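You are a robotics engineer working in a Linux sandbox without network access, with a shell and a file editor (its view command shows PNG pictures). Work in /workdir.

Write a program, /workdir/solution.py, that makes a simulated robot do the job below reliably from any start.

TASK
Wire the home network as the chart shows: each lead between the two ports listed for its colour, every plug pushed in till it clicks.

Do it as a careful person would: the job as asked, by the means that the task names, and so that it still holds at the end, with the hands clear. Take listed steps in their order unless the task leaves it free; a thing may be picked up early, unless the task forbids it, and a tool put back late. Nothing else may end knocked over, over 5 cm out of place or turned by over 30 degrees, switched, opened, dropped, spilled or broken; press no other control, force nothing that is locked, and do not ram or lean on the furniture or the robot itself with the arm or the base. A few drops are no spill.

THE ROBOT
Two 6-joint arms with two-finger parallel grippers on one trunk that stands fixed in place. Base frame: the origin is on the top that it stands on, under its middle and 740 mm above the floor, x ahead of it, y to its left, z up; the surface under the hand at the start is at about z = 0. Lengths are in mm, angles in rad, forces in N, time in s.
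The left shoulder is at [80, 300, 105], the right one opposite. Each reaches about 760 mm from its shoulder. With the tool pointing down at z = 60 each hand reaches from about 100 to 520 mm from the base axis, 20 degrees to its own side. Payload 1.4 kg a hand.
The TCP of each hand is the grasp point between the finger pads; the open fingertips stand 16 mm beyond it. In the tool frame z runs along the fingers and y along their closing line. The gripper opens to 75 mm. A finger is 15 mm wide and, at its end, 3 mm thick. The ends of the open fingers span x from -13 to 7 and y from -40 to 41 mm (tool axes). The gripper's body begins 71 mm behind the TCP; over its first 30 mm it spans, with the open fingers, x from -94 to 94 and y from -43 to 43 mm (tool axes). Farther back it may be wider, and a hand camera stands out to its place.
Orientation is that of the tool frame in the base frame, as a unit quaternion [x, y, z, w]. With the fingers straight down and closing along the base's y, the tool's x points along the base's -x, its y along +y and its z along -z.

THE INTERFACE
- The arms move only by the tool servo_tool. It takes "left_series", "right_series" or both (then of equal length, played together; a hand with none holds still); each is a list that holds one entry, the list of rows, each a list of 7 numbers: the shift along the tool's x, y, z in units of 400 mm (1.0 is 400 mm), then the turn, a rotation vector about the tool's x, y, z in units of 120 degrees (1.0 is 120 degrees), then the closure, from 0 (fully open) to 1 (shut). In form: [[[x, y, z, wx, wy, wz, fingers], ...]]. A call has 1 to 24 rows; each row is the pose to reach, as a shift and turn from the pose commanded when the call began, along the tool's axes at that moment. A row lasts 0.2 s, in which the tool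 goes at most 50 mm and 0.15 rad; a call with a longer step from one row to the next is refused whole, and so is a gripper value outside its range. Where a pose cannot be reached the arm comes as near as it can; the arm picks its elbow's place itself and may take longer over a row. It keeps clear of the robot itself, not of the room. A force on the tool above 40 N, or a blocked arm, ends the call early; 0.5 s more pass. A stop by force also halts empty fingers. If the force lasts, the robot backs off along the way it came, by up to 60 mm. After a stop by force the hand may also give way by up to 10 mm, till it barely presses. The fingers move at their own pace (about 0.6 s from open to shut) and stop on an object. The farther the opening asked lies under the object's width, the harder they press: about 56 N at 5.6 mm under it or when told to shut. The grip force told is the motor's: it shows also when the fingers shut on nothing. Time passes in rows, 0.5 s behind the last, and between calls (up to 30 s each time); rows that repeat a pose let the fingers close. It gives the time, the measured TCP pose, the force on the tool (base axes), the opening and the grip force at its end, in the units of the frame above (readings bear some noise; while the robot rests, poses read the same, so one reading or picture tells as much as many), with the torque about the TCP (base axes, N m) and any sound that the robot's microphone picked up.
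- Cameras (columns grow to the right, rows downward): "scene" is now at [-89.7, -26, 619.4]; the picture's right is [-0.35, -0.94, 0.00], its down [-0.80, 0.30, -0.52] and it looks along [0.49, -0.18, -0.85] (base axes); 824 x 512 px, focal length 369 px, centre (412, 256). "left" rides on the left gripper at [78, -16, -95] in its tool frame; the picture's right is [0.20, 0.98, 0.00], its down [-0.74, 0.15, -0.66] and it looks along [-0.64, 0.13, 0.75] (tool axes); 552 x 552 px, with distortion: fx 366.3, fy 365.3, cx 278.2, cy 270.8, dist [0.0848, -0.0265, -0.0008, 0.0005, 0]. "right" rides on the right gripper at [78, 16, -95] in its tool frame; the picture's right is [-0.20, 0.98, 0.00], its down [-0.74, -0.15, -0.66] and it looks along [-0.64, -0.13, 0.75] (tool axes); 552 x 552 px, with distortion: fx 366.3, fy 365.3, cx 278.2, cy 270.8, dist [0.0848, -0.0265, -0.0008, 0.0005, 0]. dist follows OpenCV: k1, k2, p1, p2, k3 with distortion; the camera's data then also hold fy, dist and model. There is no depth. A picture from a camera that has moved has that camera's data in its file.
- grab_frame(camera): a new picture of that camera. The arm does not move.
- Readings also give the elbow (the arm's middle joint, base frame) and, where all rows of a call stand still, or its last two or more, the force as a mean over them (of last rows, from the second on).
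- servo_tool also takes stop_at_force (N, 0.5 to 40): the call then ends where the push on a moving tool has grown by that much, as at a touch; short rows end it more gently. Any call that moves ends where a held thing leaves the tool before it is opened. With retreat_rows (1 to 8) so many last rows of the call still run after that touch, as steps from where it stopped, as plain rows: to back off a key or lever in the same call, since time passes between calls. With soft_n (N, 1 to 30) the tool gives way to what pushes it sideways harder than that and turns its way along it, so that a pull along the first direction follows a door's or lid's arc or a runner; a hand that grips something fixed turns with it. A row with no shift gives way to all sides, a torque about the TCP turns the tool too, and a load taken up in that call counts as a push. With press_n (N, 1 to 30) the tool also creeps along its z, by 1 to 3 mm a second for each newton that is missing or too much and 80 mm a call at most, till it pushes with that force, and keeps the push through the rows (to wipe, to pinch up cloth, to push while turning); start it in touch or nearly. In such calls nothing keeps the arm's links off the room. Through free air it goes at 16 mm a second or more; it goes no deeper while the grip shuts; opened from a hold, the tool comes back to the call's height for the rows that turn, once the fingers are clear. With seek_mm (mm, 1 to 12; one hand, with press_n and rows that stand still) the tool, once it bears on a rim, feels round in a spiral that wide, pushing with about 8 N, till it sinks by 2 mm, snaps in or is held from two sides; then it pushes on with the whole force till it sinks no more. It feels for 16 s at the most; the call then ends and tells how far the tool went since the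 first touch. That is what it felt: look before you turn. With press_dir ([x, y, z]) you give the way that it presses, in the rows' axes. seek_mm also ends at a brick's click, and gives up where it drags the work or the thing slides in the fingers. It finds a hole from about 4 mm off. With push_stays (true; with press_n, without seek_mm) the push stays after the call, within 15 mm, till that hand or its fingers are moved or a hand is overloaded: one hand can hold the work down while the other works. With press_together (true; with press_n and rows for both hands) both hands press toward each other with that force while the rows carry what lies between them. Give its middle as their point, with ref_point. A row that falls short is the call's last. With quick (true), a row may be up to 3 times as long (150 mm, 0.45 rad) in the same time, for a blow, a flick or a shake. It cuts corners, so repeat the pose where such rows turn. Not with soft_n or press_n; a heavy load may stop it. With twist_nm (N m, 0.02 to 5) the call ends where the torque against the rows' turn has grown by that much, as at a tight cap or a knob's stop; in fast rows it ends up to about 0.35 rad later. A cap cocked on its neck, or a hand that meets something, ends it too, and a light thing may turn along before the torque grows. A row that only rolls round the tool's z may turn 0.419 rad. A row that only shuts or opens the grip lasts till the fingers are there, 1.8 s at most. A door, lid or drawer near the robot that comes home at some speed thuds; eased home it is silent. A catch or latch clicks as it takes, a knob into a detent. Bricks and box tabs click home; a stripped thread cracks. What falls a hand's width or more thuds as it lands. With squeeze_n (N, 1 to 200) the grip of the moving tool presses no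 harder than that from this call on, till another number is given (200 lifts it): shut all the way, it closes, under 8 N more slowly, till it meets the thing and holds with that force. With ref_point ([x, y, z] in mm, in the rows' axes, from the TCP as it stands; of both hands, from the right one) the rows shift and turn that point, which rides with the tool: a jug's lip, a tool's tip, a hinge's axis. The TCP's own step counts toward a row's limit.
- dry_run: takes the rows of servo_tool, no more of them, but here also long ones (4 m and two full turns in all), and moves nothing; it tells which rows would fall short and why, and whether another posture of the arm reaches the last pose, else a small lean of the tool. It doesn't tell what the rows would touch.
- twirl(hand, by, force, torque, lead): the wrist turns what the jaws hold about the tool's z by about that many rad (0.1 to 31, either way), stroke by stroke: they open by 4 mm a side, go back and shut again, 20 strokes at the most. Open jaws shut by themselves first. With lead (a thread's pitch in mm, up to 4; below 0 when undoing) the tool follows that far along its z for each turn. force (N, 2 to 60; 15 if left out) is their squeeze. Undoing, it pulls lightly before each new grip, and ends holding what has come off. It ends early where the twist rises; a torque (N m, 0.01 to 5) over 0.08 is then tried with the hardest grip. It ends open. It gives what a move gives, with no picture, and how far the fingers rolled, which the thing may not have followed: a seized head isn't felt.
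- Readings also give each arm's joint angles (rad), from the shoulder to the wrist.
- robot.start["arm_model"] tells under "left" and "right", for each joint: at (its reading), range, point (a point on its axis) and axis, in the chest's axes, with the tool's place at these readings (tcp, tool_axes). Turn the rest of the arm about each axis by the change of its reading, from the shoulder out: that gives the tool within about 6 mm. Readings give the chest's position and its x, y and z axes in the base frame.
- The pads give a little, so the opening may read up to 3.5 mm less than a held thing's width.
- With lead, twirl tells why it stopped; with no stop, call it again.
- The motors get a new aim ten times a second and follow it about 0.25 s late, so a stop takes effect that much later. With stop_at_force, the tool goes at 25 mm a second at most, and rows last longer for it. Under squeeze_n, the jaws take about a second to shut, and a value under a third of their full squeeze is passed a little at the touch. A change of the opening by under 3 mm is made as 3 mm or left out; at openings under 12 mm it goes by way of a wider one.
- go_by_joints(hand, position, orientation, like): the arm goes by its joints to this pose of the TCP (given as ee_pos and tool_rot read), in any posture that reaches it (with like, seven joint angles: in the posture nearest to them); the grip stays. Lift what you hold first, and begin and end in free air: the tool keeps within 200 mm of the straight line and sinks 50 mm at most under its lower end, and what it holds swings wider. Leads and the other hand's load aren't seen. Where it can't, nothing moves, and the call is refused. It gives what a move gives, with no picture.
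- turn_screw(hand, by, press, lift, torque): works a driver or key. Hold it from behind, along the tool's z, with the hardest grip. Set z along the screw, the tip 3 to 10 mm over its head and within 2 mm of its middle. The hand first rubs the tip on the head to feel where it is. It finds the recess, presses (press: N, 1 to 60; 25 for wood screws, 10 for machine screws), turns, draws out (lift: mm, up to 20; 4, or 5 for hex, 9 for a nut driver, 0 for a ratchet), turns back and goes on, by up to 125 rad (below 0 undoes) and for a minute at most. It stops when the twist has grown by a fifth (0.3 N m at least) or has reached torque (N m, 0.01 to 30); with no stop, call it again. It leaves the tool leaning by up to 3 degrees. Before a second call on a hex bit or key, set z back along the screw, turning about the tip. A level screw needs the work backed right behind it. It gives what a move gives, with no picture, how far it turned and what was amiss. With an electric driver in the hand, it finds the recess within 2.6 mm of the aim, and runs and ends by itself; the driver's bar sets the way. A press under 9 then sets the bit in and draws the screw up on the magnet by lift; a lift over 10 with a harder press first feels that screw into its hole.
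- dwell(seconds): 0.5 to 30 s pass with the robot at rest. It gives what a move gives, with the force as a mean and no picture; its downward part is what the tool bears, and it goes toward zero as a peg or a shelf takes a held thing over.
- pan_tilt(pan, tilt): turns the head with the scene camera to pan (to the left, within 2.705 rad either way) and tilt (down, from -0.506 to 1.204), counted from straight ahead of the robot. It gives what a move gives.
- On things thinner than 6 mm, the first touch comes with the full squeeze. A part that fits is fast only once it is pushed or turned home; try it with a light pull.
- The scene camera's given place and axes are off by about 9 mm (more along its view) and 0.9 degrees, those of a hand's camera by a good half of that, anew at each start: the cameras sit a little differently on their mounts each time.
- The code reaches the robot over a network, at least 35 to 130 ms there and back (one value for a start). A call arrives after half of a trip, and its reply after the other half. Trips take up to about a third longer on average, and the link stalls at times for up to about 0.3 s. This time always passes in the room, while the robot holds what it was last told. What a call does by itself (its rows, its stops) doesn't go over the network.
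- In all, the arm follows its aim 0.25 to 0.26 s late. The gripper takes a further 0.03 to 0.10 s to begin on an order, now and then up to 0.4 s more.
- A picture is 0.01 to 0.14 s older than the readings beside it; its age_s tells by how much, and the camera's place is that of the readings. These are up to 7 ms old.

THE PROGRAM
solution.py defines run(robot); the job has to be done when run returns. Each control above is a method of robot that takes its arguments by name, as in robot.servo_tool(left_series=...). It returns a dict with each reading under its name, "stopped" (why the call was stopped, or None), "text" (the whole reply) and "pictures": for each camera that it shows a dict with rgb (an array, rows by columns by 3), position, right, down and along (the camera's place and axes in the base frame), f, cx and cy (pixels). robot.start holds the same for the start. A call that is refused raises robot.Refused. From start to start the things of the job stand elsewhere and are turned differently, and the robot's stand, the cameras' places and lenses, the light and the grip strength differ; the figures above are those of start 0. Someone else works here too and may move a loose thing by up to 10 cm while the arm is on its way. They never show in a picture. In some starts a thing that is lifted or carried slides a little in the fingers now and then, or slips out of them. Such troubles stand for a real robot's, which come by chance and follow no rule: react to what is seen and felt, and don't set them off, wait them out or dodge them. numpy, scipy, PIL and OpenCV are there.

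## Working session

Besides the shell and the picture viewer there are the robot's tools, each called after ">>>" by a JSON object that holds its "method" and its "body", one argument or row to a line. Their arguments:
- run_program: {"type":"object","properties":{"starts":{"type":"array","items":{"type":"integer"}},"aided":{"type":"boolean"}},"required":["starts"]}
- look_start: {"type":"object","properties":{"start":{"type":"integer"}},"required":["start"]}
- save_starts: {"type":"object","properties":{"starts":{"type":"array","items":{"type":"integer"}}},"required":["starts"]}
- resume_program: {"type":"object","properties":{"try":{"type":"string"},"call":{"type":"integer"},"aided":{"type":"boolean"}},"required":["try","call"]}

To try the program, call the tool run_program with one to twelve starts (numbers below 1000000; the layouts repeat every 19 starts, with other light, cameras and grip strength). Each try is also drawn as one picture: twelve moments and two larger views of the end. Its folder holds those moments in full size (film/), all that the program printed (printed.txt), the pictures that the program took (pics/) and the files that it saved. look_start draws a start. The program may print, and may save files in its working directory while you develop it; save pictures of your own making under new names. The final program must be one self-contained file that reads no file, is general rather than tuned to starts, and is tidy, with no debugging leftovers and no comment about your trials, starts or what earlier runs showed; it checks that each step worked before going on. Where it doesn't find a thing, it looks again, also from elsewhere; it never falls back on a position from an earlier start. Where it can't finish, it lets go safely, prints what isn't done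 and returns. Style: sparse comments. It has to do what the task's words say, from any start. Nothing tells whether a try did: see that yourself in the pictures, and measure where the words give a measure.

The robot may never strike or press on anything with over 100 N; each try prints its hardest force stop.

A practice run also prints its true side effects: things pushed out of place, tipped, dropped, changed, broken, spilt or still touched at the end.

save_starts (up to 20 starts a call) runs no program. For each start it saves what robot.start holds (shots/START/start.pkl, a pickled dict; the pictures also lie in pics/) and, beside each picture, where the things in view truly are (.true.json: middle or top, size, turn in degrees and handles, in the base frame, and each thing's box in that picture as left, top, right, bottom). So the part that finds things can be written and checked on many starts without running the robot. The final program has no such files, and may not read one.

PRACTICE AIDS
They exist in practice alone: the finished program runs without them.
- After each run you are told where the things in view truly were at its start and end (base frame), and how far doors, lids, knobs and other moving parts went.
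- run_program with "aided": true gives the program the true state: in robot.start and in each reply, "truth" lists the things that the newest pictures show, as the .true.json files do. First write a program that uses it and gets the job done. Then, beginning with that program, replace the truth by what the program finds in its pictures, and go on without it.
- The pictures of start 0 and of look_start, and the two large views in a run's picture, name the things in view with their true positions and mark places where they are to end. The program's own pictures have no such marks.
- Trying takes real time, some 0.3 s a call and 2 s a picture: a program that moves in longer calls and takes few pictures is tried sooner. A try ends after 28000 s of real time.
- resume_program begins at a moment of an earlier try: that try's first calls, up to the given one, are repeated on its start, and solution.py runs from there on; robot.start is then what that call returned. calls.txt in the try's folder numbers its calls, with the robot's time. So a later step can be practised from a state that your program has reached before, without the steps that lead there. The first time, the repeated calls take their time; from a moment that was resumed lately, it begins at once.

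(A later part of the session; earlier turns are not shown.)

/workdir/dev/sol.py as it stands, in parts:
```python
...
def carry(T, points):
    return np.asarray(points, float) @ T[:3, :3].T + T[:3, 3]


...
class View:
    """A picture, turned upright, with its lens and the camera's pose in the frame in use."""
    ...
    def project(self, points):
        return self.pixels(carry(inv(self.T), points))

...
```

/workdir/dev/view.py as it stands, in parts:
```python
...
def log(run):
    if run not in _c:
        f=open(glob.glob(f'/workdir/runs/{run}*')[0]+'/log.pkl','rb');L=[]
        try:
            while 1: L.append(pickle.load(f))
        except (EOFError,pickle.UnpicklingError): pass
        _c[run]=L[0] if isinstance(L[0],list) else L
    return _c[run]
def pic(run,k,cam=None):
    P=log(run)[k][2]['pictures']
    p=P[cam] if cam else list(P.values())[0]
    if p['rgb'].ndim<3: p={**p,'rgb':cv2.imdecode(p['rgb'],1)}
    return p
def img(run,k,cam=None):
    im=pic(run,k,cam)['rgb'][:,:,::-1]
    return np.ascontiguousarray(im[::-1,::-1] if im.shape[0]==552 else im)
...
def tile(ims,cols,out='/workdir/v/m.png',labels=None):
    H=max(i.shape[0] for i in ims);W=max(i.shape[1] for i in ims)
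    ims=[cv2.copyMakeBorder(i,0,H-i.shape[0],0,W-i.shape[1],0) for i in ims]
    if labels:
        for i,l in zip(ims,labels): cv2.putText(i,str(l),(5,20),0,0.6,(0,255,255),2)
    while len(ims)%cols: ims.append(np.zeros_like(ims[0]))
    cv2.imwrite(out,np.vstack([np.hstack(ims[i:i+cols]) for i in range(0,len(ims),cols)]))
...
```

```bash
cd /workdir; ls -la --time-style=full-iso runs/031_start*/trace.txt runs/031_start*/film.png | cut -c30-; for r in 031_start3 031_start22 031_start8 031_start13; do grep -v -E "fit_plug|overview|refit|locate [a-z]*$" runs/$r/trace.txt | cut -c1-170; echo; done
```

```text
048 1970-01-01 00:00:00.000000000 +0000 runs/031_start13/film.png
335 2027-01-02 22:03:51.897319760 +0000 runs/031_start13/trace.txt
616 1970-01-01 00:00:00.000000000 +0000 runs/031_start22/film.png
232 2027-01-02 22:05:37.109324790 +0000 runs/031_start22/trace.txt
419 1970-01-01 00:00:00.000000000 +0000 runs/031_start3/film.png
473 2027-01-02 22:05:24.841324204 +0000 runs/031_start3/trace.txt
666 1970-01-01 00:00:00.000000000 +0000 runs/031_start8/film.png
768 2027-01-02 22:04:25.165321351 +0000 runs/031_start8/trace.txt
 244    0  SCENE before [([447.0, 154.0, 7.0], 102.0, [-1.0, 16.0]), ([443.0, 126.0, 6.0], 73.0, [0.0, 12.0])]
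 274    0  locate -> (<-20.9 115.8 10.6 | 12 -7 0>,<-23.7 75.4 5.8 | -17 -2 1>) 
 274    0  pick L orange <-23.7 75.4 5.8 | -17 -2 1> (0.52,0.00)
 278    0   finger_places -> (-41,3.75,27.30,5.59) 
 281   57   grip L 0 5 -> True w 3.5
 282   58  heading -17.015607191784913
 284   58  SCENE <-60.0 75.4 80.0 | -17 0 0> [([403.0, 136.0, 59.0], 143.0, [40.0, 77.0]), ([405.0, 132.0, 76.0], 110.0, [64.0, 88.0])]
 286   58  SCENE <-58.5 80.1 115.0 | -17 0 -75> [([403.0, 129.0, 93.0], 180.0, [74.0, 111.0]), ([407.0, 131.0, 111.0], -136.0, [101.0, 120.0])]
 288   58  SCENE <-51.2 104.0 55.0 | -17 0 -78> [([411.0, 152.0, 34.0], 178.0, [15.0, 52.0]), ([415.0, 154.0, 52.0], -140.0, [42.0, 61.0])]
 290   58  SCENE open [([412.0, 156.0, 16.0], 154.0, [-2.0, 34.0]), ([419.0, 158.0, 33.0], 138.0, [23.0, 44.0])]
 296   58  SCENE before [([431.0, 143.0, 6.0], 93.0, [0.0, 12.0]), ([433.0, 188.0, 8.0], 92.0, [-2.0, 18.0])]
 324   58  locate -> (<-30.1 146.2 1.0 | 1 6 -2>,<-35.1 100.6 5.7 | 3 -2 1>) 
 324   58  pick L orange <-30.1 146.2 1.0 | 1 6 -2> (0.52,0.00)
 328   58   finger_places -> (2,-0.25,25.30,5.46) 
 333   88   grip L 0 5 -> True w 13.1
 337   90  heading -9.973469574210617
 339   90  SCENE <-60.0 146.2 80.0 | -10 0 0> [([430.0, 143.0, 7.0], 88.0, [0.0, 13.0]), ([405.0, 195.0, 83.0], 81.0, [76.0, 89.0])]
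 341   90  SCENE <-60.9 141.3 115.0 | -10 0 75> [([426.0, 129.0, 7.0], 101.0, [0.0, 14.0]), ([406.0, 188.0, 115.0], 85.0, [106.0, 123.0])]
 343   90  SCENE <-65.2 116.7 55.0 | -10 0 78> [([408.0, 136.0, 7.0], 159.0, [0.0, 15.0]), ([402.0, 164.0, 54.0], 86.0, [46.0, 63.0])]
 345   90  SCENE open [([408.0, 136.0, 8.0], 159.0, [-1.0, 17.0]), ([422.0, 174.0, 10.0], -5.0, [-1.0, 22.0])]
 351   90  SCENE before [([408.0, 136.0, 8.0], 159.0, [-1.0, 17.0]), ([422.0, 174.0, 10.0], -5.0, [-1.0, 22.0])]
 381   90  locate -> (<-37.7 131.7 1.0 | -3 4 1>,<-55.8 82.9 5.9 | -22 -2 10>) 
 381   90  pick L orange <-55.8 82.9 5.9 | -22 -2 10> (0.52,0.00)
 385   90   finger_places -> (15,0.75,26.30,5.46) 
 390  122   grip L 0 5 -> True w 11.2
 395  123  heading -21.68966328349236
 397  123  SCENE <-60.0 82.9 80.0 | -22 0 0> [([400.0, 139.0, 85.0], -17.0, [77.0, 93.0]), ([420.0, 170.0, 10.0], -6.0, [-1.0, 20.0])]
 399  123  SCENE <-58.2 87.5 115.0 | -22 0 -75> [([404.0, 145.0, 116.0], 66.0, [107.0, 124.0]), ([423.0, 185.0, 9.0], 68.0, [-2.0, 20.0])]
 401  123  SCENE <-48.9 110.7 55.0 | -22 0 -78> [([415.0, 166.0, 71.0], 66.0, [63.0, 78.0]), ([429.0, 184.0, 6.0], 57.0, [0.0, 12.0])]
 403  123  SCENE open [([413.0, 151.0, 6.0], 64.0, [0.0, 12.0]), ([429.0, 184.0, 6.0], 57.0, [0.0, 12.0])]
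 404  134  play -> False STOP stopped in row 5 (left hand): the arm was blocked; the commanded pose is now the measured one
 404  134  regain L
 405  138  MISHAP the arm was stopped
 409  138  SCENE before [([413.0, 151.0, 6.0], 64.0, [0.0, 12.0]), ([429.0, 184.0, 6.0], 57.0, [0.0, 12.0])]
 444  138  locate -> (<-40.7 127.2 5.4 | -35 -3 1>,<-55.2 96.9 5.2 | -27 -2 0>) 
 444  138  pick L orange <-40.7 127.2 5.4 | -35 -3 1> (0.52,0.00)
 448  138   finger_places -> (15,1.25,22.30,2.99) 
 454  159   grip L 0 5 -> True w 13.1
 458  160  heading -35.00401874319419
 460  160  SCENE <-60.0 127.2 80.0 | -35 0 0> [([412.0, 151.0, 7.0], 64.0, [0.0, 14.0]), ([407.0, 186.0, 80.0], 56.0, [73.0, 87.0])]
 462  160  SCENE <-62.9 123.1 115.0 | -35 -0 75> [([404.0, 138.0, 7.0], 70.0, [0.0, 14.0]), ([407.0, 180.0, 110.0], 52.0, [101.0, 119.0])]
 464  160  SCENE <-77.2 102.6 55.0 | -35 0 78> [([395.0, 146.0, 7.0], 138.0, [0.0, 14.0]), ([392.0, 160.0, 51.0], 56.0, [43.0, 59.0])]
 466  160  SCENE open [([399.0, 150.0, 10.0], 56.0, [-1.0, 20.0]), ([411.0, 163.0, 11.0], 39.0, [-2.0, 23.0])]
 472  160  SCENE end [([399.0, 150.0, 10.0], 56.0, [-1.0, 20.0]), ([411.0, 163.0, 11.0], 39.0, [-2.0, 23.0])]
 838  160  locate -> (<-61.9 101.3 6.6 | -51 -1 1>,<-73.1 92.0 10.3 | -38 -4 -1>) 

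 174    0  SCENE before [([447.0, 154.0, 7.0], 102.0, [-1.0, 16.0]), ([443.0, 126.0, 6.0], 73.0, [0.0, 12.0])]
 206    0  locate -> (<-20.0 116.0 9.9 | 12 -7 -0>,<-23.2 75.3 5.5 | -17 -1 0>) 
 206    0  pick L orange <-23.2 75.3 5.5 | -17 -1 0> (0.52,0.00)
 210    0   finger_places -> (0,-1.25,22.30,2.97) 
 216   50   grip L 0 5 -> True w 13.2
 220   52  heading -17.044480508283648
 222   52  SCENE <-57.1 84.9 70.0 | -17 0 -10> [([434.0, 153.0, 6.0], 99.0, [0.0, 12.0]), ([408.0, 135.0, 71.0], 73.0, [63.0, 79.0])]
 224   52  SCENE <-46.8 118.3 90.0 | -17 0 -70> [([430.0, 154.0, 7.0], 81.0, [-1.0, 14.0]), ([424.0, 173.0, 90.0], 72.0, [81.0, 98.0])]
 226   52  SCENE <-35.1 156.6 55.0 | -17 0 -78> [([429.0, 158.0, 8.0], 68.0, [0.0, 17.0]), ([439.0, 208.0, 65.0], 58.0, [56.0, 75.0])]
 228   52  SCENE open [([429.0, 157.0, 6.0], 68.0, [0.0, 12.0]), ([438.0, 172.0, 7.0], 60.0, [0.0, 13.0])]
 234   52  SCENE before [([429.0, 157.0, 6.0], 68.0, [0.0, 12.0]), ([438.0, 172.0, 7.0], 60.0, [0.0, 13.0])]
 272   52  locate -> (<-30.2 117.0 6.6 | -30 -4 2>,<-39.1 104.2 6.0 | -23 -1 -0>) 
 272   52  pick L orange <-30.2 117.0 6.6 | -30 -4 2> (0.52,0.00)
 276   52   finger_places -> (0,2.50,19.80,0.69) 
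 282   86   grip L 0 5 -> True w 12.9
 286   88  heading -30.2139369637857
 288   88  SCENE <-65.0 108.4 70.0 | -30 0 10> [([420.0, 159.0, 6.0], 69.0, [0.0, 13.0]), ([402.0, 164.0, 72.0], 60.0, [65.0, 80.0])]
 290   88  SCENE <-82.6 78.1 90.0 | -30 0 70> [([415.0, 148.0, 7.0], 80.0, [0.0, 14.0]), ([386.0, 132.0, 87.0], 60.0, [78.0, 96.0])]
 292   88  SCENE <-102.8 43.6 55.0 | -30 0 78> [([410.0, 148.0, 7.0], -113.0, [0.0, 14.0]), ([364.0, 97.0, 52.0], 61.0, [43.0, 60.0])]
 294   88  SCENE open [([409.0, 148.0, 7.0], -136.0, [0.0, 14.0]), ([373.0, 91.0, 8.0], -46.0, [-1.0, 18.0])]
 300   88  SCENE before [([409.0, 148.0, 7.0], -136.0, [0.0, 14.0]), ([373.0, 91.0, 8.0], -46.0, [-1.0, 18.0])]
 334   88  locate -> (<-52.9 97.3 4.0 | -19 -4 8>,<-97.8 27.9 2.7 | -50 0 7>) 
 334   88  pick L orange <-97.8 27.9 2.7 | -50 0 7> (0.52,0.00)
 338   88   finger_places -> (-2,1.00,22.80,3.55) 
 343  122   grip L 0 5 -> True w 11.2
 347  123  heading -36.566349945219386
 349  123  SCENE <-91.8 35.9 70.0 | -37 0 -10> [([409.0, 148.0, 7.0], -133.0, [0.0, 14.0]), ([367.0, 101.0, 74.0], 31.0, [64.0, 84.0])]
 351  123  SCENE <-71.0 64.0 90.0 | -37 0 -70> [([411.0, 153.0, 9.0], 73.0, [0.0, 18.0]), ([393.0, 135.0, 90.0], 49.0, [80.0, 99.0])]
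 352  130  play -> False STOP stopped in row 4 (left hand): the arm was blocked; the commanded pose is now the measured one
 352  130  regain L
 353  134  MISHAP the arm was stopped
 353  134  lay L <-60.0 86.5 6.0 | -37 0 0>
 361  134  SCENE before [([408.0, 148.0, 7.0], -36.0, [0.0, 15.0]), ([403.0, 148.0, 22.0], -36.0, [14.0, 30.0])]
 596  134  locate -> (<-50.4 85.7 7.5 | -41 -5 -1>,<-64.9 87.9 10.1 | -40 -3 -0>) 
 596  134  pick L orange <-50.4 85.7 7.5 | -41 -5 -1> (0.52,0.00)
 600  134   finger_places -> (0,0.00,24.80,5.46) 
 606  184   grip L 0 5 -> True w 11.2
 611  186  heading -41.129207783684265
 613  186  SCENE <-66.6 78.1 70.0 | -41 0 10> [([401.0, 143.0, 56.0], -118.0, [47.0, 64.0]), ([397.0, 143.0, 70.0], -107.0, [61.0, 80.0])]
 614  191  regain L
 616  191  SCENE <-89.6 51.8 90.0 | -41 0 70> [([383.0, 124.0, 75.0], -129.0, [65.0, 84.0]), ([372.0, 116.0, 80.0], -127.0, [70.0, 90.0])]
 618  191  SCENE <-115.9 21.6 55.0 | -41 0 78> [([361.0, 91.0, 49.0], -130.0, [41.0, 57.0]), ([349.0, 82.0, 52.0], -128.0, [45.0, 60.0])]
 620  191  SCENE open [([360.0, 90.0, 35.0], -138.0, [22.0, 48.0]), ([348.0, 80.0, 39.0], -127.0, [28.0, 50.0])]
 626  191  SCENE end [([352.0, 89.0, 9.0], -138.0, [0.0, 18.0]), ([368.0, 115.0, 7.0], -108.0, [-1.0, 14.0])]
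 656  191  locate -> (<-97.7 64.2 3.7 | -19 2 -0>,<-121.5 26.8 9.9 | -49 -6 -4>) 

 163    0  SCENE before [([386.0, 187.0, 8.0], -141.0, [-1.0, 16.0]), ([400.0, 161.0, 7.0], -154.0, [0.0, 14.0])]
 199    0  locate -> (<-82.5 107.7 5.6 | 35 -3 -3>,<-64.5 78.2 3.7 | 26 -5 -5>) 
 199    0  pick L orange <-64.5 78.2 3.7 | 26 -5 -5> (0.52,0.00)
 203    0   finger_places -> (0,0.00,24.80,5.46) 
 209   49   grip L 0 5 -> True w 11.2
 213   51  heading 26.130568887293816
 215   51  SCENE <-64.5 78.2 80.0 | 26 0 0> [([393.0, 189.0, 9.0], -139.0, [-1.0, 20.0]), ([393.0, 153.0, 88.0], -145.0, [78.0, 98.0])]
 217   51  SCENE <-66.7 82.6 115.0 | 26 0 -75> [([385.0, 205.0, 8.0], -68.0, [-2.0, 18.0]), ([385.0, 164.0, 114.0], -71.0, [104.0, 124.0])]
 219   51  SCENE <-77.7 105.1 55.0 | 26 0 -78> [([375.0, 200.0, 6.0], -57.0, [0.0, 12.0]), ([373.0, 185.0, 57.0], -71.0, [47.0, 66.0])]
 221   51  SCENE open [([375.0, 201.0, 6.0], -58.0, [0.0, 13.0]), ([379.0, 192.0, 45.0], -45.0, [32.0, 59.0])]
 227   51  SCENE before [([380.0, 208.0, 6.0], -62.0, [0.0, 12.0]), ([396.0, 201.0, 6.0], -56.0, [0.0, 13.0])]
 264   51  locate -> (<-89.4 126.4 4.8 | 28 -2 1>,<-74.3 121.2 4.3 | 34 -0 0>) 
 264   51  pick L orange <-89.4 126.4 4.8 | 28 -2 1> (0.52,0.00)
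 268   51   finger_places -> (-31,0.00,16.80,5.46) 
 270   82   grip L 0 5 -> True w 2.8
 271   84  MISHAP no flip pose
 271   84  lay L <-86.8 125.5 6.0 | 28 0 0>
 278   84  SCENE before [([379.0, 208.0, 6.0], -62.0, [0.0, 12.0]), ([396.0, 200.0, 6.0], -55.0, [0.0, 13.0])]
 319   84  locate -> (<-90.8 125.7 5.3 | 28 -2 0>,<-75.0 121.0 4.9 | 35 0 -1>) 
 319   84  pick L orange <-75.0 121.0 4.9 | 35 0 -1> (0.52,0.00)
 323   84   finger_places -> (-41,-0.25,17.30,5.46) 
 325  105   grip L 0 5 -> True w 3.1
 326  106  heading 16.8213276042415
 328  106  SCENE <-75.0 121.0 80.0 | 17 0 0> [([391.0, 224.0, 7.0], -69.0, [-1.0, 15.0]), ([390.0, 209.0, 80.0], -75.0, [68.0, 91.0])]
 330  106  SCENE <-76.4 125.8 115.0 | 17 0 -75> [([394.0, 232.0, 8.0], -69.0, [-2.0, 18.0]), ([387.0, 213.0, 109.0], -77.0, [96.0, 121.0])]
 332  106  SCENE <-83.7 149.7 55.0 | 17 0 -78> [([389.0, 232.0, 6.0], -64.0, [0.0, 12.0]), ([378.0, 236.0, 51.0], -75.0, [40.0, 63.0])]
 334  106  SCENE open [([388.0, 232.0, 6.0], -62.0, [0.0, 12.0]), ([364.0, 257.0, 29.0], -44.0, [15.0, 44.0])]
 336  122  play -> True heard thud
 340  122  SCENE before [([399.0, 242.0, 6.0], -79.0, [0.0, 12.0]), ([370.0, 297.0, 11.0], -34.0, [4.0, 18.0])]
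 364  122  locate -> (<-106.2 224.8 8.1 | 57 -1 -4>,<-67.0 153.8 4.5 | 11 -2 -0>) 
 364  122  pick L orange <-106.2 224.8 8.1 | 57 -1 -4> (0.52,0.00)
 368  122   finger_places -> (-26,0.75,15.30,3.01) 
 371  140   grip L 0 5 -> True w 2.5
 373  143  pick MISHAP the grip missed
 373  143  MISHAP the grip missed
 377  143  SCENE end [([400.0, 242.0, 6.0], -77.0, [0.0, 12.0]), ([370.0, 297.0, 11.0], -34.0, [4.0, 18.0])]
 402  143  locate -> (<-106.7 224.6 8.3 | 57 -1 -4>,<-66.0 153.9 4.2 | 13 -2 -0>) 

 178    0  SCENE before [([392.0, 219.0, 9.0], 177.0, [-1.0, 19.0]), ([378.0, 180.0, 7.0], -152.0, [0.0, 14.0])]
 201    0  locate -> (<-19.4 177.6 3.2 | 1 2 2>,<-36.5 125.6 4.4 | -25 -2 10>) 
 201    0  pick L red <-19.4 177.6 3.2 | 1 2 2> (0.52,0.00)
 205    0   finger_places -> (0,0.00,24.80,5.46) 
 211   47   grip L 0 5 -> True w 11.1
 215   48  heading -12.658211593400267
 217   48  SCENE <-60.0 177.6 80.0 | -13 0 0> [([343.0, 229.0, 85.0], 166.0, [76.0, 94.0]), ([360.0, 189.0, 7.0], 158.0, [0.0, 15.0])]
 219   48  SCENE <-61.1 172.7 115.0 | -13 0 75> [([342.0, 221.0, 112.0], 84.0, [103.0, 120.0]), ([349.0, 198.0, 11.0], 74.0, [-2.0, 25.0])]
 221   48  SCENE <-66.6 148.3 55.0 | -13 0 78> [([337.0, 196.0, 51.0], 83.0, [43.0, 59.0]), ([345.0, 193.0, 7.0], 63.0, [0.0, 14.0])]
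 223   48  SCENE open [([338.0, 196.0, 37.0], 80.0, [24.0, 51.0]), ([344.0, 192.0, 6.0], 64.0, [0.0, 12.0])]
 229   48  SCENE before [([334.0, 170.0, 6.0], 73.0, [0.0, 13.0]), ([343.0, 193.0, 6.0], 64.0, [0.0, 12.0])]
 265   48  locate -> (<-75.6 138.8 5.7 | -26 -2 1>,<-82.6 120.0 6.7 | -17 -3 0>) 
 265   48  pick L red <-82.6 120.0 6.7 | -17 -3 0> (0.52,0.00)
 269   48   finger_places -> (-31,0.00,16.80,5.46) 
 271   79   grip L 0 5 -> True w 2.5
 273   83  pick MISHAP the grip missed
 273   83  MISHAP the grip missed
 277   83  SCENE before [([335.0, 171.0, 6.0], 73.0, [0.0, 13.0]), ([343.0, 193.0, 6.0], 64.0, [0.0, 12.0])]
 312   83  locate -> (<-75.7 138.7 5.6 | -26 -2 0>,<-82.6 120.4 7.2 | -18 -3 0>) 
 312   83  pick L red <-75.7 138.7 5.6 | -26 -2 0> (0.52,0.00)
 316   83   finger_places -> (-26,0.00,18.80,5.65) 
 318   99   grip L 0 5 -> True w 2.7
 319  100  heading -26.487194817680276
 321  100  SCENE <-75.7 138.7 80.0 | -26 0 0> [([337.0, 173.0, 10.0], 59.0, [-1.0, 20.0]), ([340.0, 194.0, 81.0], 61.0, [70.0, 91.0])]
 323  100  SCENE <-77.9 134.2 115.0 | -26 0 75> [([335.0, 172.0, 9.0], -8.0, [-1.0, 19.0]), ([340.0, 189.0, 109.0], 54.0, [100.0, 118.0])]
 325  100  SCENE <-89.1 111.9 55.0 | -26 0 78> [([336.0, 171.0, 7.0], -170.0, [0.0, 14.0]), ([330.0, 167.0, 51.0], 16.0, [43.0, 59.0])]
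 327  100  SCENE open [([336.0, 171.0, 7.0], -154.0, [0.0, 14.0]), ([327.0, 163.0, 25.0], -47.0, [10.0, 40.0])]
 333  100  SCENE before [([335.0, 172.0, 7.0], -136.0, [0.0, 14.0]), ([314.0, 138.0, 11.0], -89.0, [-2.0, 24.0])]
 362  100  locate -> (<-78.8 118.5 3.5 | -27 -3 7>,<-100.4 79.3 1.1 | -38 2 13>) 
 362  100  pick L red <-100.4 79.3 1.1 | -38 2 13> (0.52,0.00)
 366  100   finger_places -> (-26,-4.25,31.30,5.59) 
 369  135   grip L 0 5 -> True w 11.1
 371  139  pick MISHAP the grip missed
 371  139  MISHAP the grip missed
 375  139  SCENE end [([331.0, 163.0, 6.0], -116.0, [0.0, 12.0]), ([310.0, 129.0, 6.0], -115.0, [0.0, 13.0])]
 411  139  locate -> (<-87.4 108.9 5.4 | -27 -2 1>,<-108.3 75.6 5.6 | -26 0 0>) 
```

```bash
cd /workdir/dev && cat > cu.py <<'EOF'
# close-ups about the fitted plug: python3 cu.py cols size half RUN:k ...
from view import *
from sol import *
import sys
def cu(run,k,half,size):
    L=log(run)
    while L[k][0]!='grab_frame':k-=1
    v=View(pic(run,k));im=img(run,k);p=[e[2] for e in L if e[0]=='plug' and e[1]==k][-1];v.T=p['T']
    c=v.project(carry(p['P'],[(-20,0,0)]))[0];x,y=np.clip(np.round(c-half).astype(int),0,552-2*half)
    return cv2.resize(im[y:y+2*half,x:x+2*half],(size,size),interpolation=cv2.INTER_CUBIC)
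if __name__=='__main__':
    cols,size,half=map(int,sys.argv[1:4]);A=[a.split(':') for a in sys.argv[4:]]
    tile([cu(r,int(k),half,size) for r,k in A],cols,labels=[r[9:]+':'+k for r,k in A])
EOF
python3 cu.py 5 320 55 031_start3:278 031_start3:328 031_start3:385 031_start3:448 031_start22:338 031_start22:600 031_start8:203 031_start8:268 031_start13:205 031_start13:269 031_start13:366 029_start5:1733 029_start0:282 029_start0:400 029_start0:495 029_start0:602 029_start0:764 029_start0:1085 029_start0:1202 029_start0:210
```

```text
(no output)
```

View /workdir/v/m.png

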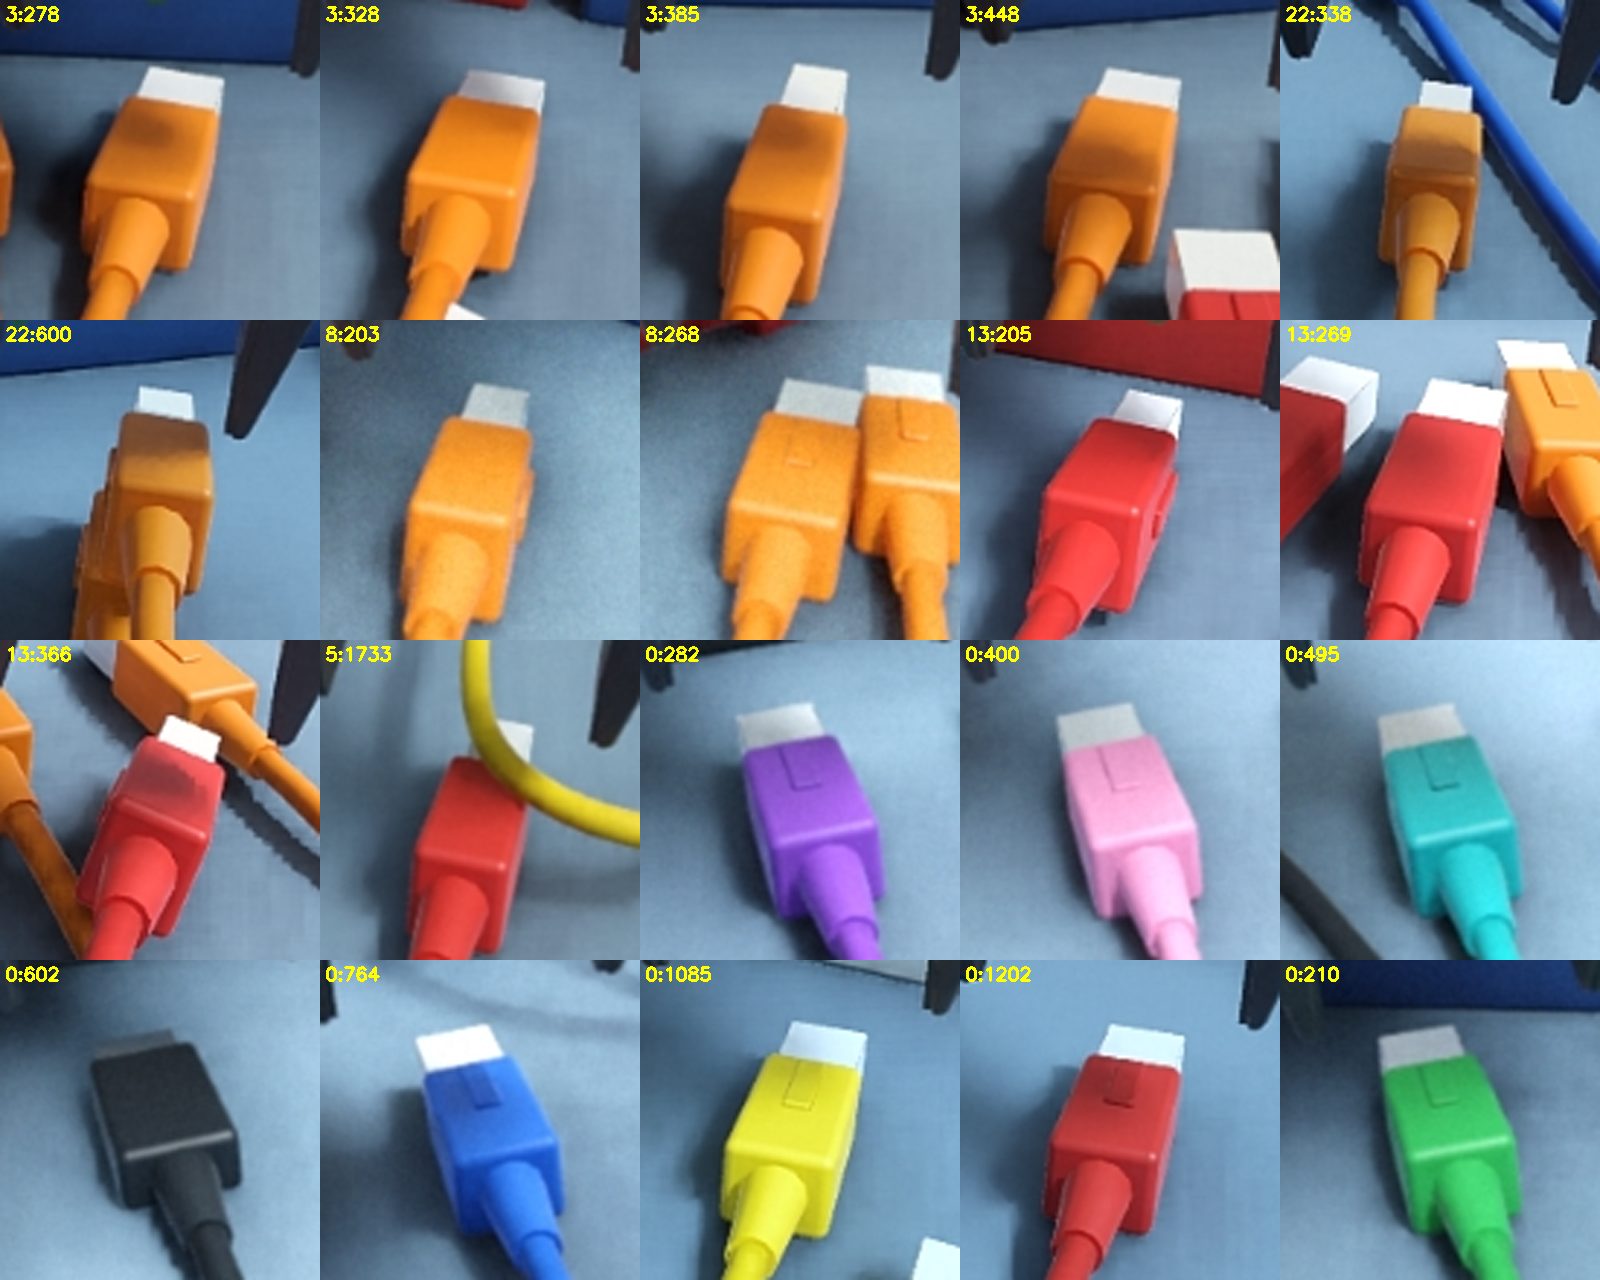

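```bash
cd /workdir && wc -l src/*.py && cat src/a_geom.py src/b_edges.py
```

```text
  148 src/a_geom.py
  203 src/b_edges.py
   56 src/c_fingers.py
  259 src/d_plugs.py
   43 src/e_kin.py
  199 src/f_arm.py
  274 src/g_hand.py
  300 src/h_task.py
 1482 total
"""Wires the home network: nine leads, each between the two ports that the chart lists.

Lengths are in mm. Poses are 4x4 matrices. The row frame stands on the table under the middle
of the switch's face: x into the devices, y to the left, z up. A plug's frame is at the tip of
its nose: x the way it points, z toward its latch.
"""
import cv2
import numpy as np
from scipy.ndimage import gaussian_filter1d
from scipy.spatial.transform import Rotation

CHART = {
    "red": ("modem LAN", "firewall WAN"),
    "yellow": ("firewall LAN", "switch 1"),
    "green": ("switch 3", "panel B"),
    "orange": ("switch 4", "panel A"),
    "blue": ("switch 5", "panel D"),
    "pink": ("switch 6", "panel E"),
    "purple": ("switch 7", "panel C"),
    "teal": ("switch 8", "server LAN"),
    "black": ("server USB", "backup USB"),
}

# The equipment: each port's y, and each device's left and right y, height and colour.
PORTS = {
    "modem LAN": 289.8, "firewall WAN": 215.4, "firewall LAN": 179.1,
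    **{f"switch {i + 1}": 109.2 - 31.2 * i for i in range(8)},
    **{f"panel {c}": -173.0 - 31.2 * i for i, c in enumerate("ABCDE")},
    "server LAN": -360.8, "server USB": -397.1, "backup USB": -467.8,
}
DEVICES = {
    "modem": (322.8, 256.0, 54.4, (215, 215, 215)),
    "firewall": (245.9, 147.9, 54.4, (190, 35, 35)),
    "switch": (137.7, -138.0, 54.3, (30, 70, 160)),
    "panel": (-148.3, -322.6, 54.3, (30, 30, 32)),
    "server": (-332.9, -425.0, 83.2, (115, 120, 128)),
    "backup": (-435.6, -499.0, 54.1, (200, 200, 205)),
}
PORT_Z = 27.5
PORT_FRAME = (18.7, 16.8)
PORT_HOLE = {False: (13.0, 9.0), True: (13.1, 5.5)}

DEG = np.pi / 180


def unit(v):
    v = np.asarray(v, float)
    return v / np.maximum(np.linalg.norm(v, axis=-1, keepdims=True), 1e-12)


def pose(rot=None, pos=(0, 0, 0)):
    T = np.eye(4)
    if rot is not None:
        T[:3, :3] = rot
    T[:3, 3] = pos
    return T


def shift(x=0.0, y=0.0, z=0.0):
    return pose(None, (x, y, z))


def twist(v):
    """The pose of a six-vector: shift, then rotation vector."""
    return pose(cv2.Rodrigues(np.asarray(v[3:6], float))[0], v[:3])


def untwist(T):
    return np.r_[T[:3, 3], Rotation.from_matrix(T[:3, :3]).as_rotvec()]


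def turn(yaw=0.0, pitch=0.0, roll=0.0):
    return pose(Rotation.from_euler("ZYX", [yaw, pitch, roll]).as_matrix())


def angles(T):
    return Rotation.from_matrix(T[:3, :3]).as_euler("ZYX")


def inv(T):
    return pose(T[:3, :3].T, -T[:3, :3].T @ T[:3, 3])


def carry(T, points):
    return np.asarray(points, float) @ T[:3, :3].T + T[:3, 3]


def wrap(a):
    return (a + np.pi) % (2 * np.pi) - np.pi


def sample(image, uv):
    flat = np.asarray(uv, np.float32).reshape(-1, uv.shape[-2], 2)
    out = cv2.remap(image, flat, None, cv2.INTER_LINEAR, borderMode=cv2.BORDER_REPLICATE)
    return out.reshape(uv.shape[:-1] + image.shape[2:])


class View:
    """A picture, turned upright, with its lens and the camera's pose in the frame in use."""

    def __init__(self, picture):
        self.rgb = np.asarray(picture["rgb"])
        self.size = np.array(self.rgb.shape[1::-1])
        self.focal = np.array([picture["f"], picture.get("fy", picture["f"])], float)
        self.centre = np.array([picture["cx"], picture["cy"]], float)
        self.dist = np.array(picture.get("dist", np.zeros(5)), float)
        axes = np.array([picture["right"], picture["down"], picture["along"]], float).T
        self.on_hand = "dist" in picture
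        if self.on_hand:
            self.rgb = self.rgb[::-1, ::-1]
            self.centre = self.size - 1 - self.centre
            self.dist = self.dist * [1, 1, -1, -1, 1]
            axes = axes * [-1, -1, 1]
        self.rgb = np.ascontiguousarray(self.rgb, np.float32)
        self.told = pose(Rotation.from_matrix(axes).as_matrix(), picture["position"])
        self.T = self.told
        self.hidden = np.zeros(self.rgb.shape[:2], np.uint8)

    def pixels(self, X):
        depth = np.maximum(X[..., 2], 1.0)
        x, y = X[..., 0] / depth, X[..., 1] / depth
        k1, k2, p1, p2, k3 = self.dist
        r2 = np.minimum(x * x + y * y, 1.6)
        gain = 1 + r2 * (k1 + r2 * (k2 + r2 * k3))
        u = x * gain + 2 * p1 * x * y + p2 * (r2 + 2 * x * x)
        v = y * gain + 2 * p2 * x * y + p1 * (r2 + 2 * y * y)
        return np.stack([u, v], -1) * self.focal + self.centre

    def project(self, points):
        return self.pixels(carry(inv(self.T), points))

    def on_plane(self, uv, z):
        K = np.array([[self.focal[0], 0, self.centre[0]], [0, self.focal[1], self.centre[1]], [0, 0, 1]])
        xy = cv2.undistortPoints(np.asarray(uv, float).reshape(-1, 1, 2), K, self.dist)[:, 0]
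        rays = np.c_[xy, np.ones(len(xy))] @ self.T[:3, :3].T
        return self.T[:3, 3] + rays * ((z - self.T[2, 3]) / np.minimum(rays[:, 2], -1e-3))[:, None]

    def shows(self, uv, margin=3):
        inside = ((uv > margin) & (uv < self.size - 1 - margin)).all(-1)
        at = np.clip(np.round(uv), 0, self.size - 1).astype(int)
        return inside & (self.hidden[at[..., 1], at[..., 0]] == 0)

    def hide(self, X):
        """Marks what lies behind the hull of these points, given in the camera's frame."""
        if X[:, 2].min() > 10:
            hull = cv2.convexHull(np.round(np.clip(self.pixels(X), -4000, 4000)).astype(np.int32))
            cv2.fillConvexPoly(self.hidden, hull, 1)
            cv2.polylines(self.hidden, [hull], True, 1, 2)


# ---------------------------------------------------------------- fitting outlines to a picture

class Outline:
    """Points on a thing's edges, each with the edge's direction, the way outward, a kind and a spread in pixels."""

    def __init__(self):
        self.parts = []

    def line(self, a, b, out, kind, count, spread=0.45):
        a, b = np.asarray(a, float), np.asarray(b, float)
        steps = np.linspace(0.12, 0.88, count)[:, None]
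        each = np.ones((count, 1))
        self.parts.append(np.hstack([a + steps * (b - a), each * unit(b - a), each * [*out, kind, spread]]))

    def array(self):
        return np.vstack(self.parts)


def across(view, T, edges):
    """Where the edge points fall in the picture, and the outward normals there."""
    uv = view.pixels(carry(T, edges[:, :3]))
    along = view.pixels(carry(T, edges[:, :3] + 0.1 * edges[:, 3:6])) - uv
    out = view.pixels(carry(T, edges[:, :3] + 0.1 * edges[:, 6:9])) - uv
    normal = unit(along[:, ::-1] * [1, -1])
    return uv, normal * np.where((normal * out).sum(1) < 0, -1, 1)[:, None]


def fit_outline(view, T, outline, respond, prior, sigma, reaches, pivot):
    """Refines T (thing to camera) by its edges.

    The prior pose has the spread sigma (or that covariance) about pivot, a frame of the thing.
    Gives the pose, its information about pivot, the edge points in view and which of them fit.
    """
    back = inv(pivot)
    weight = np.linalg.inv(sigma if np.ndim(sigma) == 2 else np.diag(np.square(sigma)))
    x = untwist(inv(prior @ pivot) @ T @ pivot)
    info, edges, good = weight, np.zeros((0, 11)), np.zeros(0, bool)
    for reach in reaches:
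        edges = outline(T)
        uv, normal = across(view, T, edges)
        seen = view.shows(uv) & view.shows(uv + 2 * normal) & view.shows(uv - 2 * normal)
        edges, uv, normal = edges[seen], uv[seen], normal[seen]
        good = np.zeros(len(edges), bool)
        if len(edges) < 6:
            break
        steps = np.arange(-reach - 3, reach + 3.01, 0.5)
        strength = respond(view, uv[:, None] + normal[:, None] * steps[:, None], edges[:, 9].astype(int))
        strength, steps = strength[:, 5:-5], steps[5:-5]
        peak = (strength[:, 1:-1] >= strength[:, :-2]) & (strength[:, 1:-1] > strength[:, 2:])
        merit = peak * strength[:, 1:-1] * np.exp(-0.5 * (steps[1:-1] / reach) ** 2)
        k, rows = merit.argmax(1) + 1, np.arange(len(edges))
        a, b, c = strength[rows, k - 1], strength[rows, k], strength[rows, k + 1]
        found = (merit.max(1) > 0) & (b > 1)
        offset = steps[k] + 0.25 * np.clip((a - c) / np.minimum(a - 2 * b + c, -1e-9), -1, 1)
        target = (uv * normal).sum(1) + offset

        def misfit(v):
            return (view.pixels(carry(prior @ pivot @ twist(v) @ back, edges[:, :3])) * normal).sum(1) - target

        r = misfit(x)
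        J = np.array([(misfit(x + 1e-4 * e) - r) / 1e-4 for e in np.eye(6)]).T
        dx = np.zeros(6)
        for scale in np.geomspace(reach, max(0.5, reach / 4), 6):
            w = found * np.minimum(b / 3, 1) / (1 + ((r + J @ dx) / scale) ** 2) ** 2 / edges[:, 10] ** 2
            info = J.T @ (J * w[:, None]) + weight
            dx = -np.linalg.solve(info, J.T @ (w * r) + weight @ x)
        x = x + dx
        good = found & (np.abs(r + J @ dx) < 0.9)
        T = prior @ pivot @ twist(x) @ back
    return T, info, edges, good


def best_shift(view, T, edges, respond, reach):
    """T, shifted across the picture by up to so many pixels to where its edges show best."""
    uv, normal = across(view, T, edges)
    seen = view.shows(uv)
    if seen.sum() < 6:
        return T
    edges, uv, normal = edges[seen], uv[seen], normal[seen]
    far = np.ceil(1.5 * reach) + 3
    steps = np.arange(-far, far + 0.01, 0.5)
    strength = np.tanh(respond(view, uv[:, None] + normal[:, None] * steps[:, None], edges[:, 9].astype(int)) / 3)
    strength = gaussian_filter1d(np.maximum(strength, 0), 2, axis=1) / edges[:, 10:]
    moves = np.mgrid[-reach:reach + 1, -reach:reach + 1].reshape(2, -1).T
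    at = np.round(2 * (normal @ moves.T + far)).astype(int)
    score = np.take_along_axis(strength, at, 1).sum(0) * (1 - 0.12 * (moves ** 2).sum(1) / reach ** 2)
    return shift(*moves[score.argmax()] * np.median(carry(T, edges[:, :3])[:, 2]) / view.focal) @ T


def slope(values):
    """Change per pixel along profiles that are sampled every half pixel."""
    return 2 * gaussian_filter1d(values, 1.2, axis=1, order=1, mode="nearest")


# ---------------------------------------------------------------- the row of devices

HOLE, FRAME, CASE = range(3)


def row_outline():
    o = Outline()
    for name, y in PORTS.items():
        shapes = [(HOLE, PORT_HOLE["USB" in name])]
        if name.split()[0] not in ("modem", "backup"):
            shapes.append((FRAME, PORT_FRAME))
        for kind, (w, h) in shapes:
            for s in (-1, 1):
                z = PORT_Z + s * h / 2
                o.line((0, y - w / 2, z), (0, y + w / 2, z), (0, 0, s), kind, 5)
                side = y + s * w / 2
                o.line((0, side, PORT_Z - h / 2), (0, side, PORT_Z + h / 2), (0, s, 0), kind, 4)
    for left, right, height, _ in DEVICES.values():
        count = int((left - right) / 9)
        o.line((0, left + 3, height), (0, right - 3, height), (0, 0, 1), CASE, count, 2.0)
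        o.line((0, left + 3, 1), (0, right - 3, 1), (0, 0, -1), CASE, count, 2.0)
        o.line((0, left, 0), (0, left, height), (0, 1, 0), CASE, 7, 1.5)
        o.line((0, right, 0), (0, right, height), (0, -1, 0), CASE, 7, 1.5)
    return o.array()


ROW_EDGES = row_outline()


def row_response(view, uv, kind):
    rgb = sample(view.rgb, uv)
    port = slope(np.log(rgb.mean(-1) + 25)) * np.where(kind == HOLE, 1, -1)[:, None]
    return np.where((kind == CASE)[:, None], np.linalg.norm(slope(np.log(rgb + 25)), axis=-1) / 1.4, port) / 0.035


def face_features(rgb):
    light = cv2.GaussianBlur(np.log(rgb.mean(-1) + 25), (0, 0), 0.9)
    dz, dy = np.gradient(light)
    share = rgb / (rgb.sum(-1, keepdims=True) + 30)
    red = np.clip((share[..., 0] - 0.4) / 0.12, 0, 1)
    blue = np.clip((share[..., 2] - 0.45) / 0.08, 0, 1)
    return np.dstack([np.tanh(dy * 8), np.tanh(dz * 8), 0.3 * (2 * red - 1), 0.3 * (2 * blue - 1)]).astype(np.float32)


def face_template():
    """The row's face at 1 mm a pixel, from y = 340 and z = 60 on."""
    image = np.full((240, 3440, 3), (70, 85, 100), np.float32)

    def paint(y, z, w, h, colour):
        corner = np.round(4 * np.array([340.5 - y - w / 2, 60.5 - z - h / 2])).astype(int)
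        image[max(corner[1], 0):corner[1] + round(4 * h), corner[0]:corner[0] + round(4 * w)] = colour

    for left, right, height, colour in DEVICES.values():
        paint((left + right) / 2, 35, left - right, 70, colour)
    for name, y in PORTS.items():
        paint(y, PORT_Z, *PORT_FRAME, (170, 175, 180))
        paint(y, PORT_Z, *PORT_HOLE["USB" in name], (30, 32, 35))
    return face_features(cv2.resize(image, None, fx=0.25, fy=0.25, interpolation=cv2.INTER_AREA))


FACE = face_template()


def search_row(view, guesses, reach):
    """Camera poses in the row frame, the best first, from guesses shifted in y and z."""
    z, y = np.meshgrid(np.arange(60 + reach[1], -reach[1], -1.0), np.arange(340 + reach[0], -520 - reach[0], -1.0),
                       indexing="ij")
    grid = np.dstack([0 * y, y, z])
    found = []
    for T in guesses:
        X = carry(inv(T), grid)
        uv = view.pixels(X)
        valid = view.shows(uv) & (X[..., 2] > 40)
        score = cv2.matchTemplate(face_features(sample(view.rgb, uv)) * valid[..., None], FACE, cv2.TM_CCORR)
        for _ in range(2):
            _, top, _, (du, dv) = cv2.minMaxLoc(score)
            found.append((top, shift(0, du - reach[0], dv - reach[1]) @ T))
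            score[:, max(du - 15, 0):du + 16] = -np.inf
    return [T for _, T in sorted(found, key=lambda pair: -pair[0])]


def fit_row(view, start, prior, sigma, pivot, reaches, search=0):
    """The camera pose in the row frame, by the row's edges. Pivot is a frame of the camera."""
    near = carry(inv(start), ROW_EDGES[:, :3])[:, 2] > 40
    sideways = (start[1, 3] - ROW_EDGES[:, 1]) * ROW_EDGES[:, 7] > 0
    edges = ROW_EDGES[near & ~(sideways & (ROW_EDGES[:, 9] == CASE))]
    T = best_shift(view, inv(start), edges, row_response, search) if search else inv(start)
    T, info, edges, good = fit_outline(view, T, lambda T: edges, row_response, inv(prior), sigma, reaches, prior @ pivot)
    return inv(T), info, good[edges[:, 9] != CASE], good[edges[:, 9] == CASE]


def row_agreement(view, T):
    """How well the picture matches the row's face, seen from the camera pose T."""
    z, y = np.meshgrid(np.arange(60, 0, -1.0), np.arange(340, -520, -1.0), indexing="ij")
    X = carry(inv(T), np.dstack([0 * y, y, z]))
    uv = view.pixels(X)
    valid = (view.shows(uv) & (X[..., 2] > 40))[..., None]
    seen, known = face_features(sample(view.rgb, uv)) * valid, FACE * valid
    return (seen * known).sum() / (np.linalg.norm(seen) * np.linalg.norm(known) + 1e-6)


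def find_row(view, guesses, reach, tries):
    """The camera pose in the row frame and its agreement, where the guesses are rough."""
    fits = [fit_row(view, T, T, [15, 15, 15, 0.03, 0.02, 0.04], inv(T), [5, 4, 3, 2, 2, 1.5] if view.on_hand
                    else [2, 2, 2, 1.5, 1.5])[0] for T in search_row(view, guesses, reach)[:tries]]
    scores = [row_agreement(view, T) for T in fits]
    return fits[int(np.argmax(scores))], max(scores)
```

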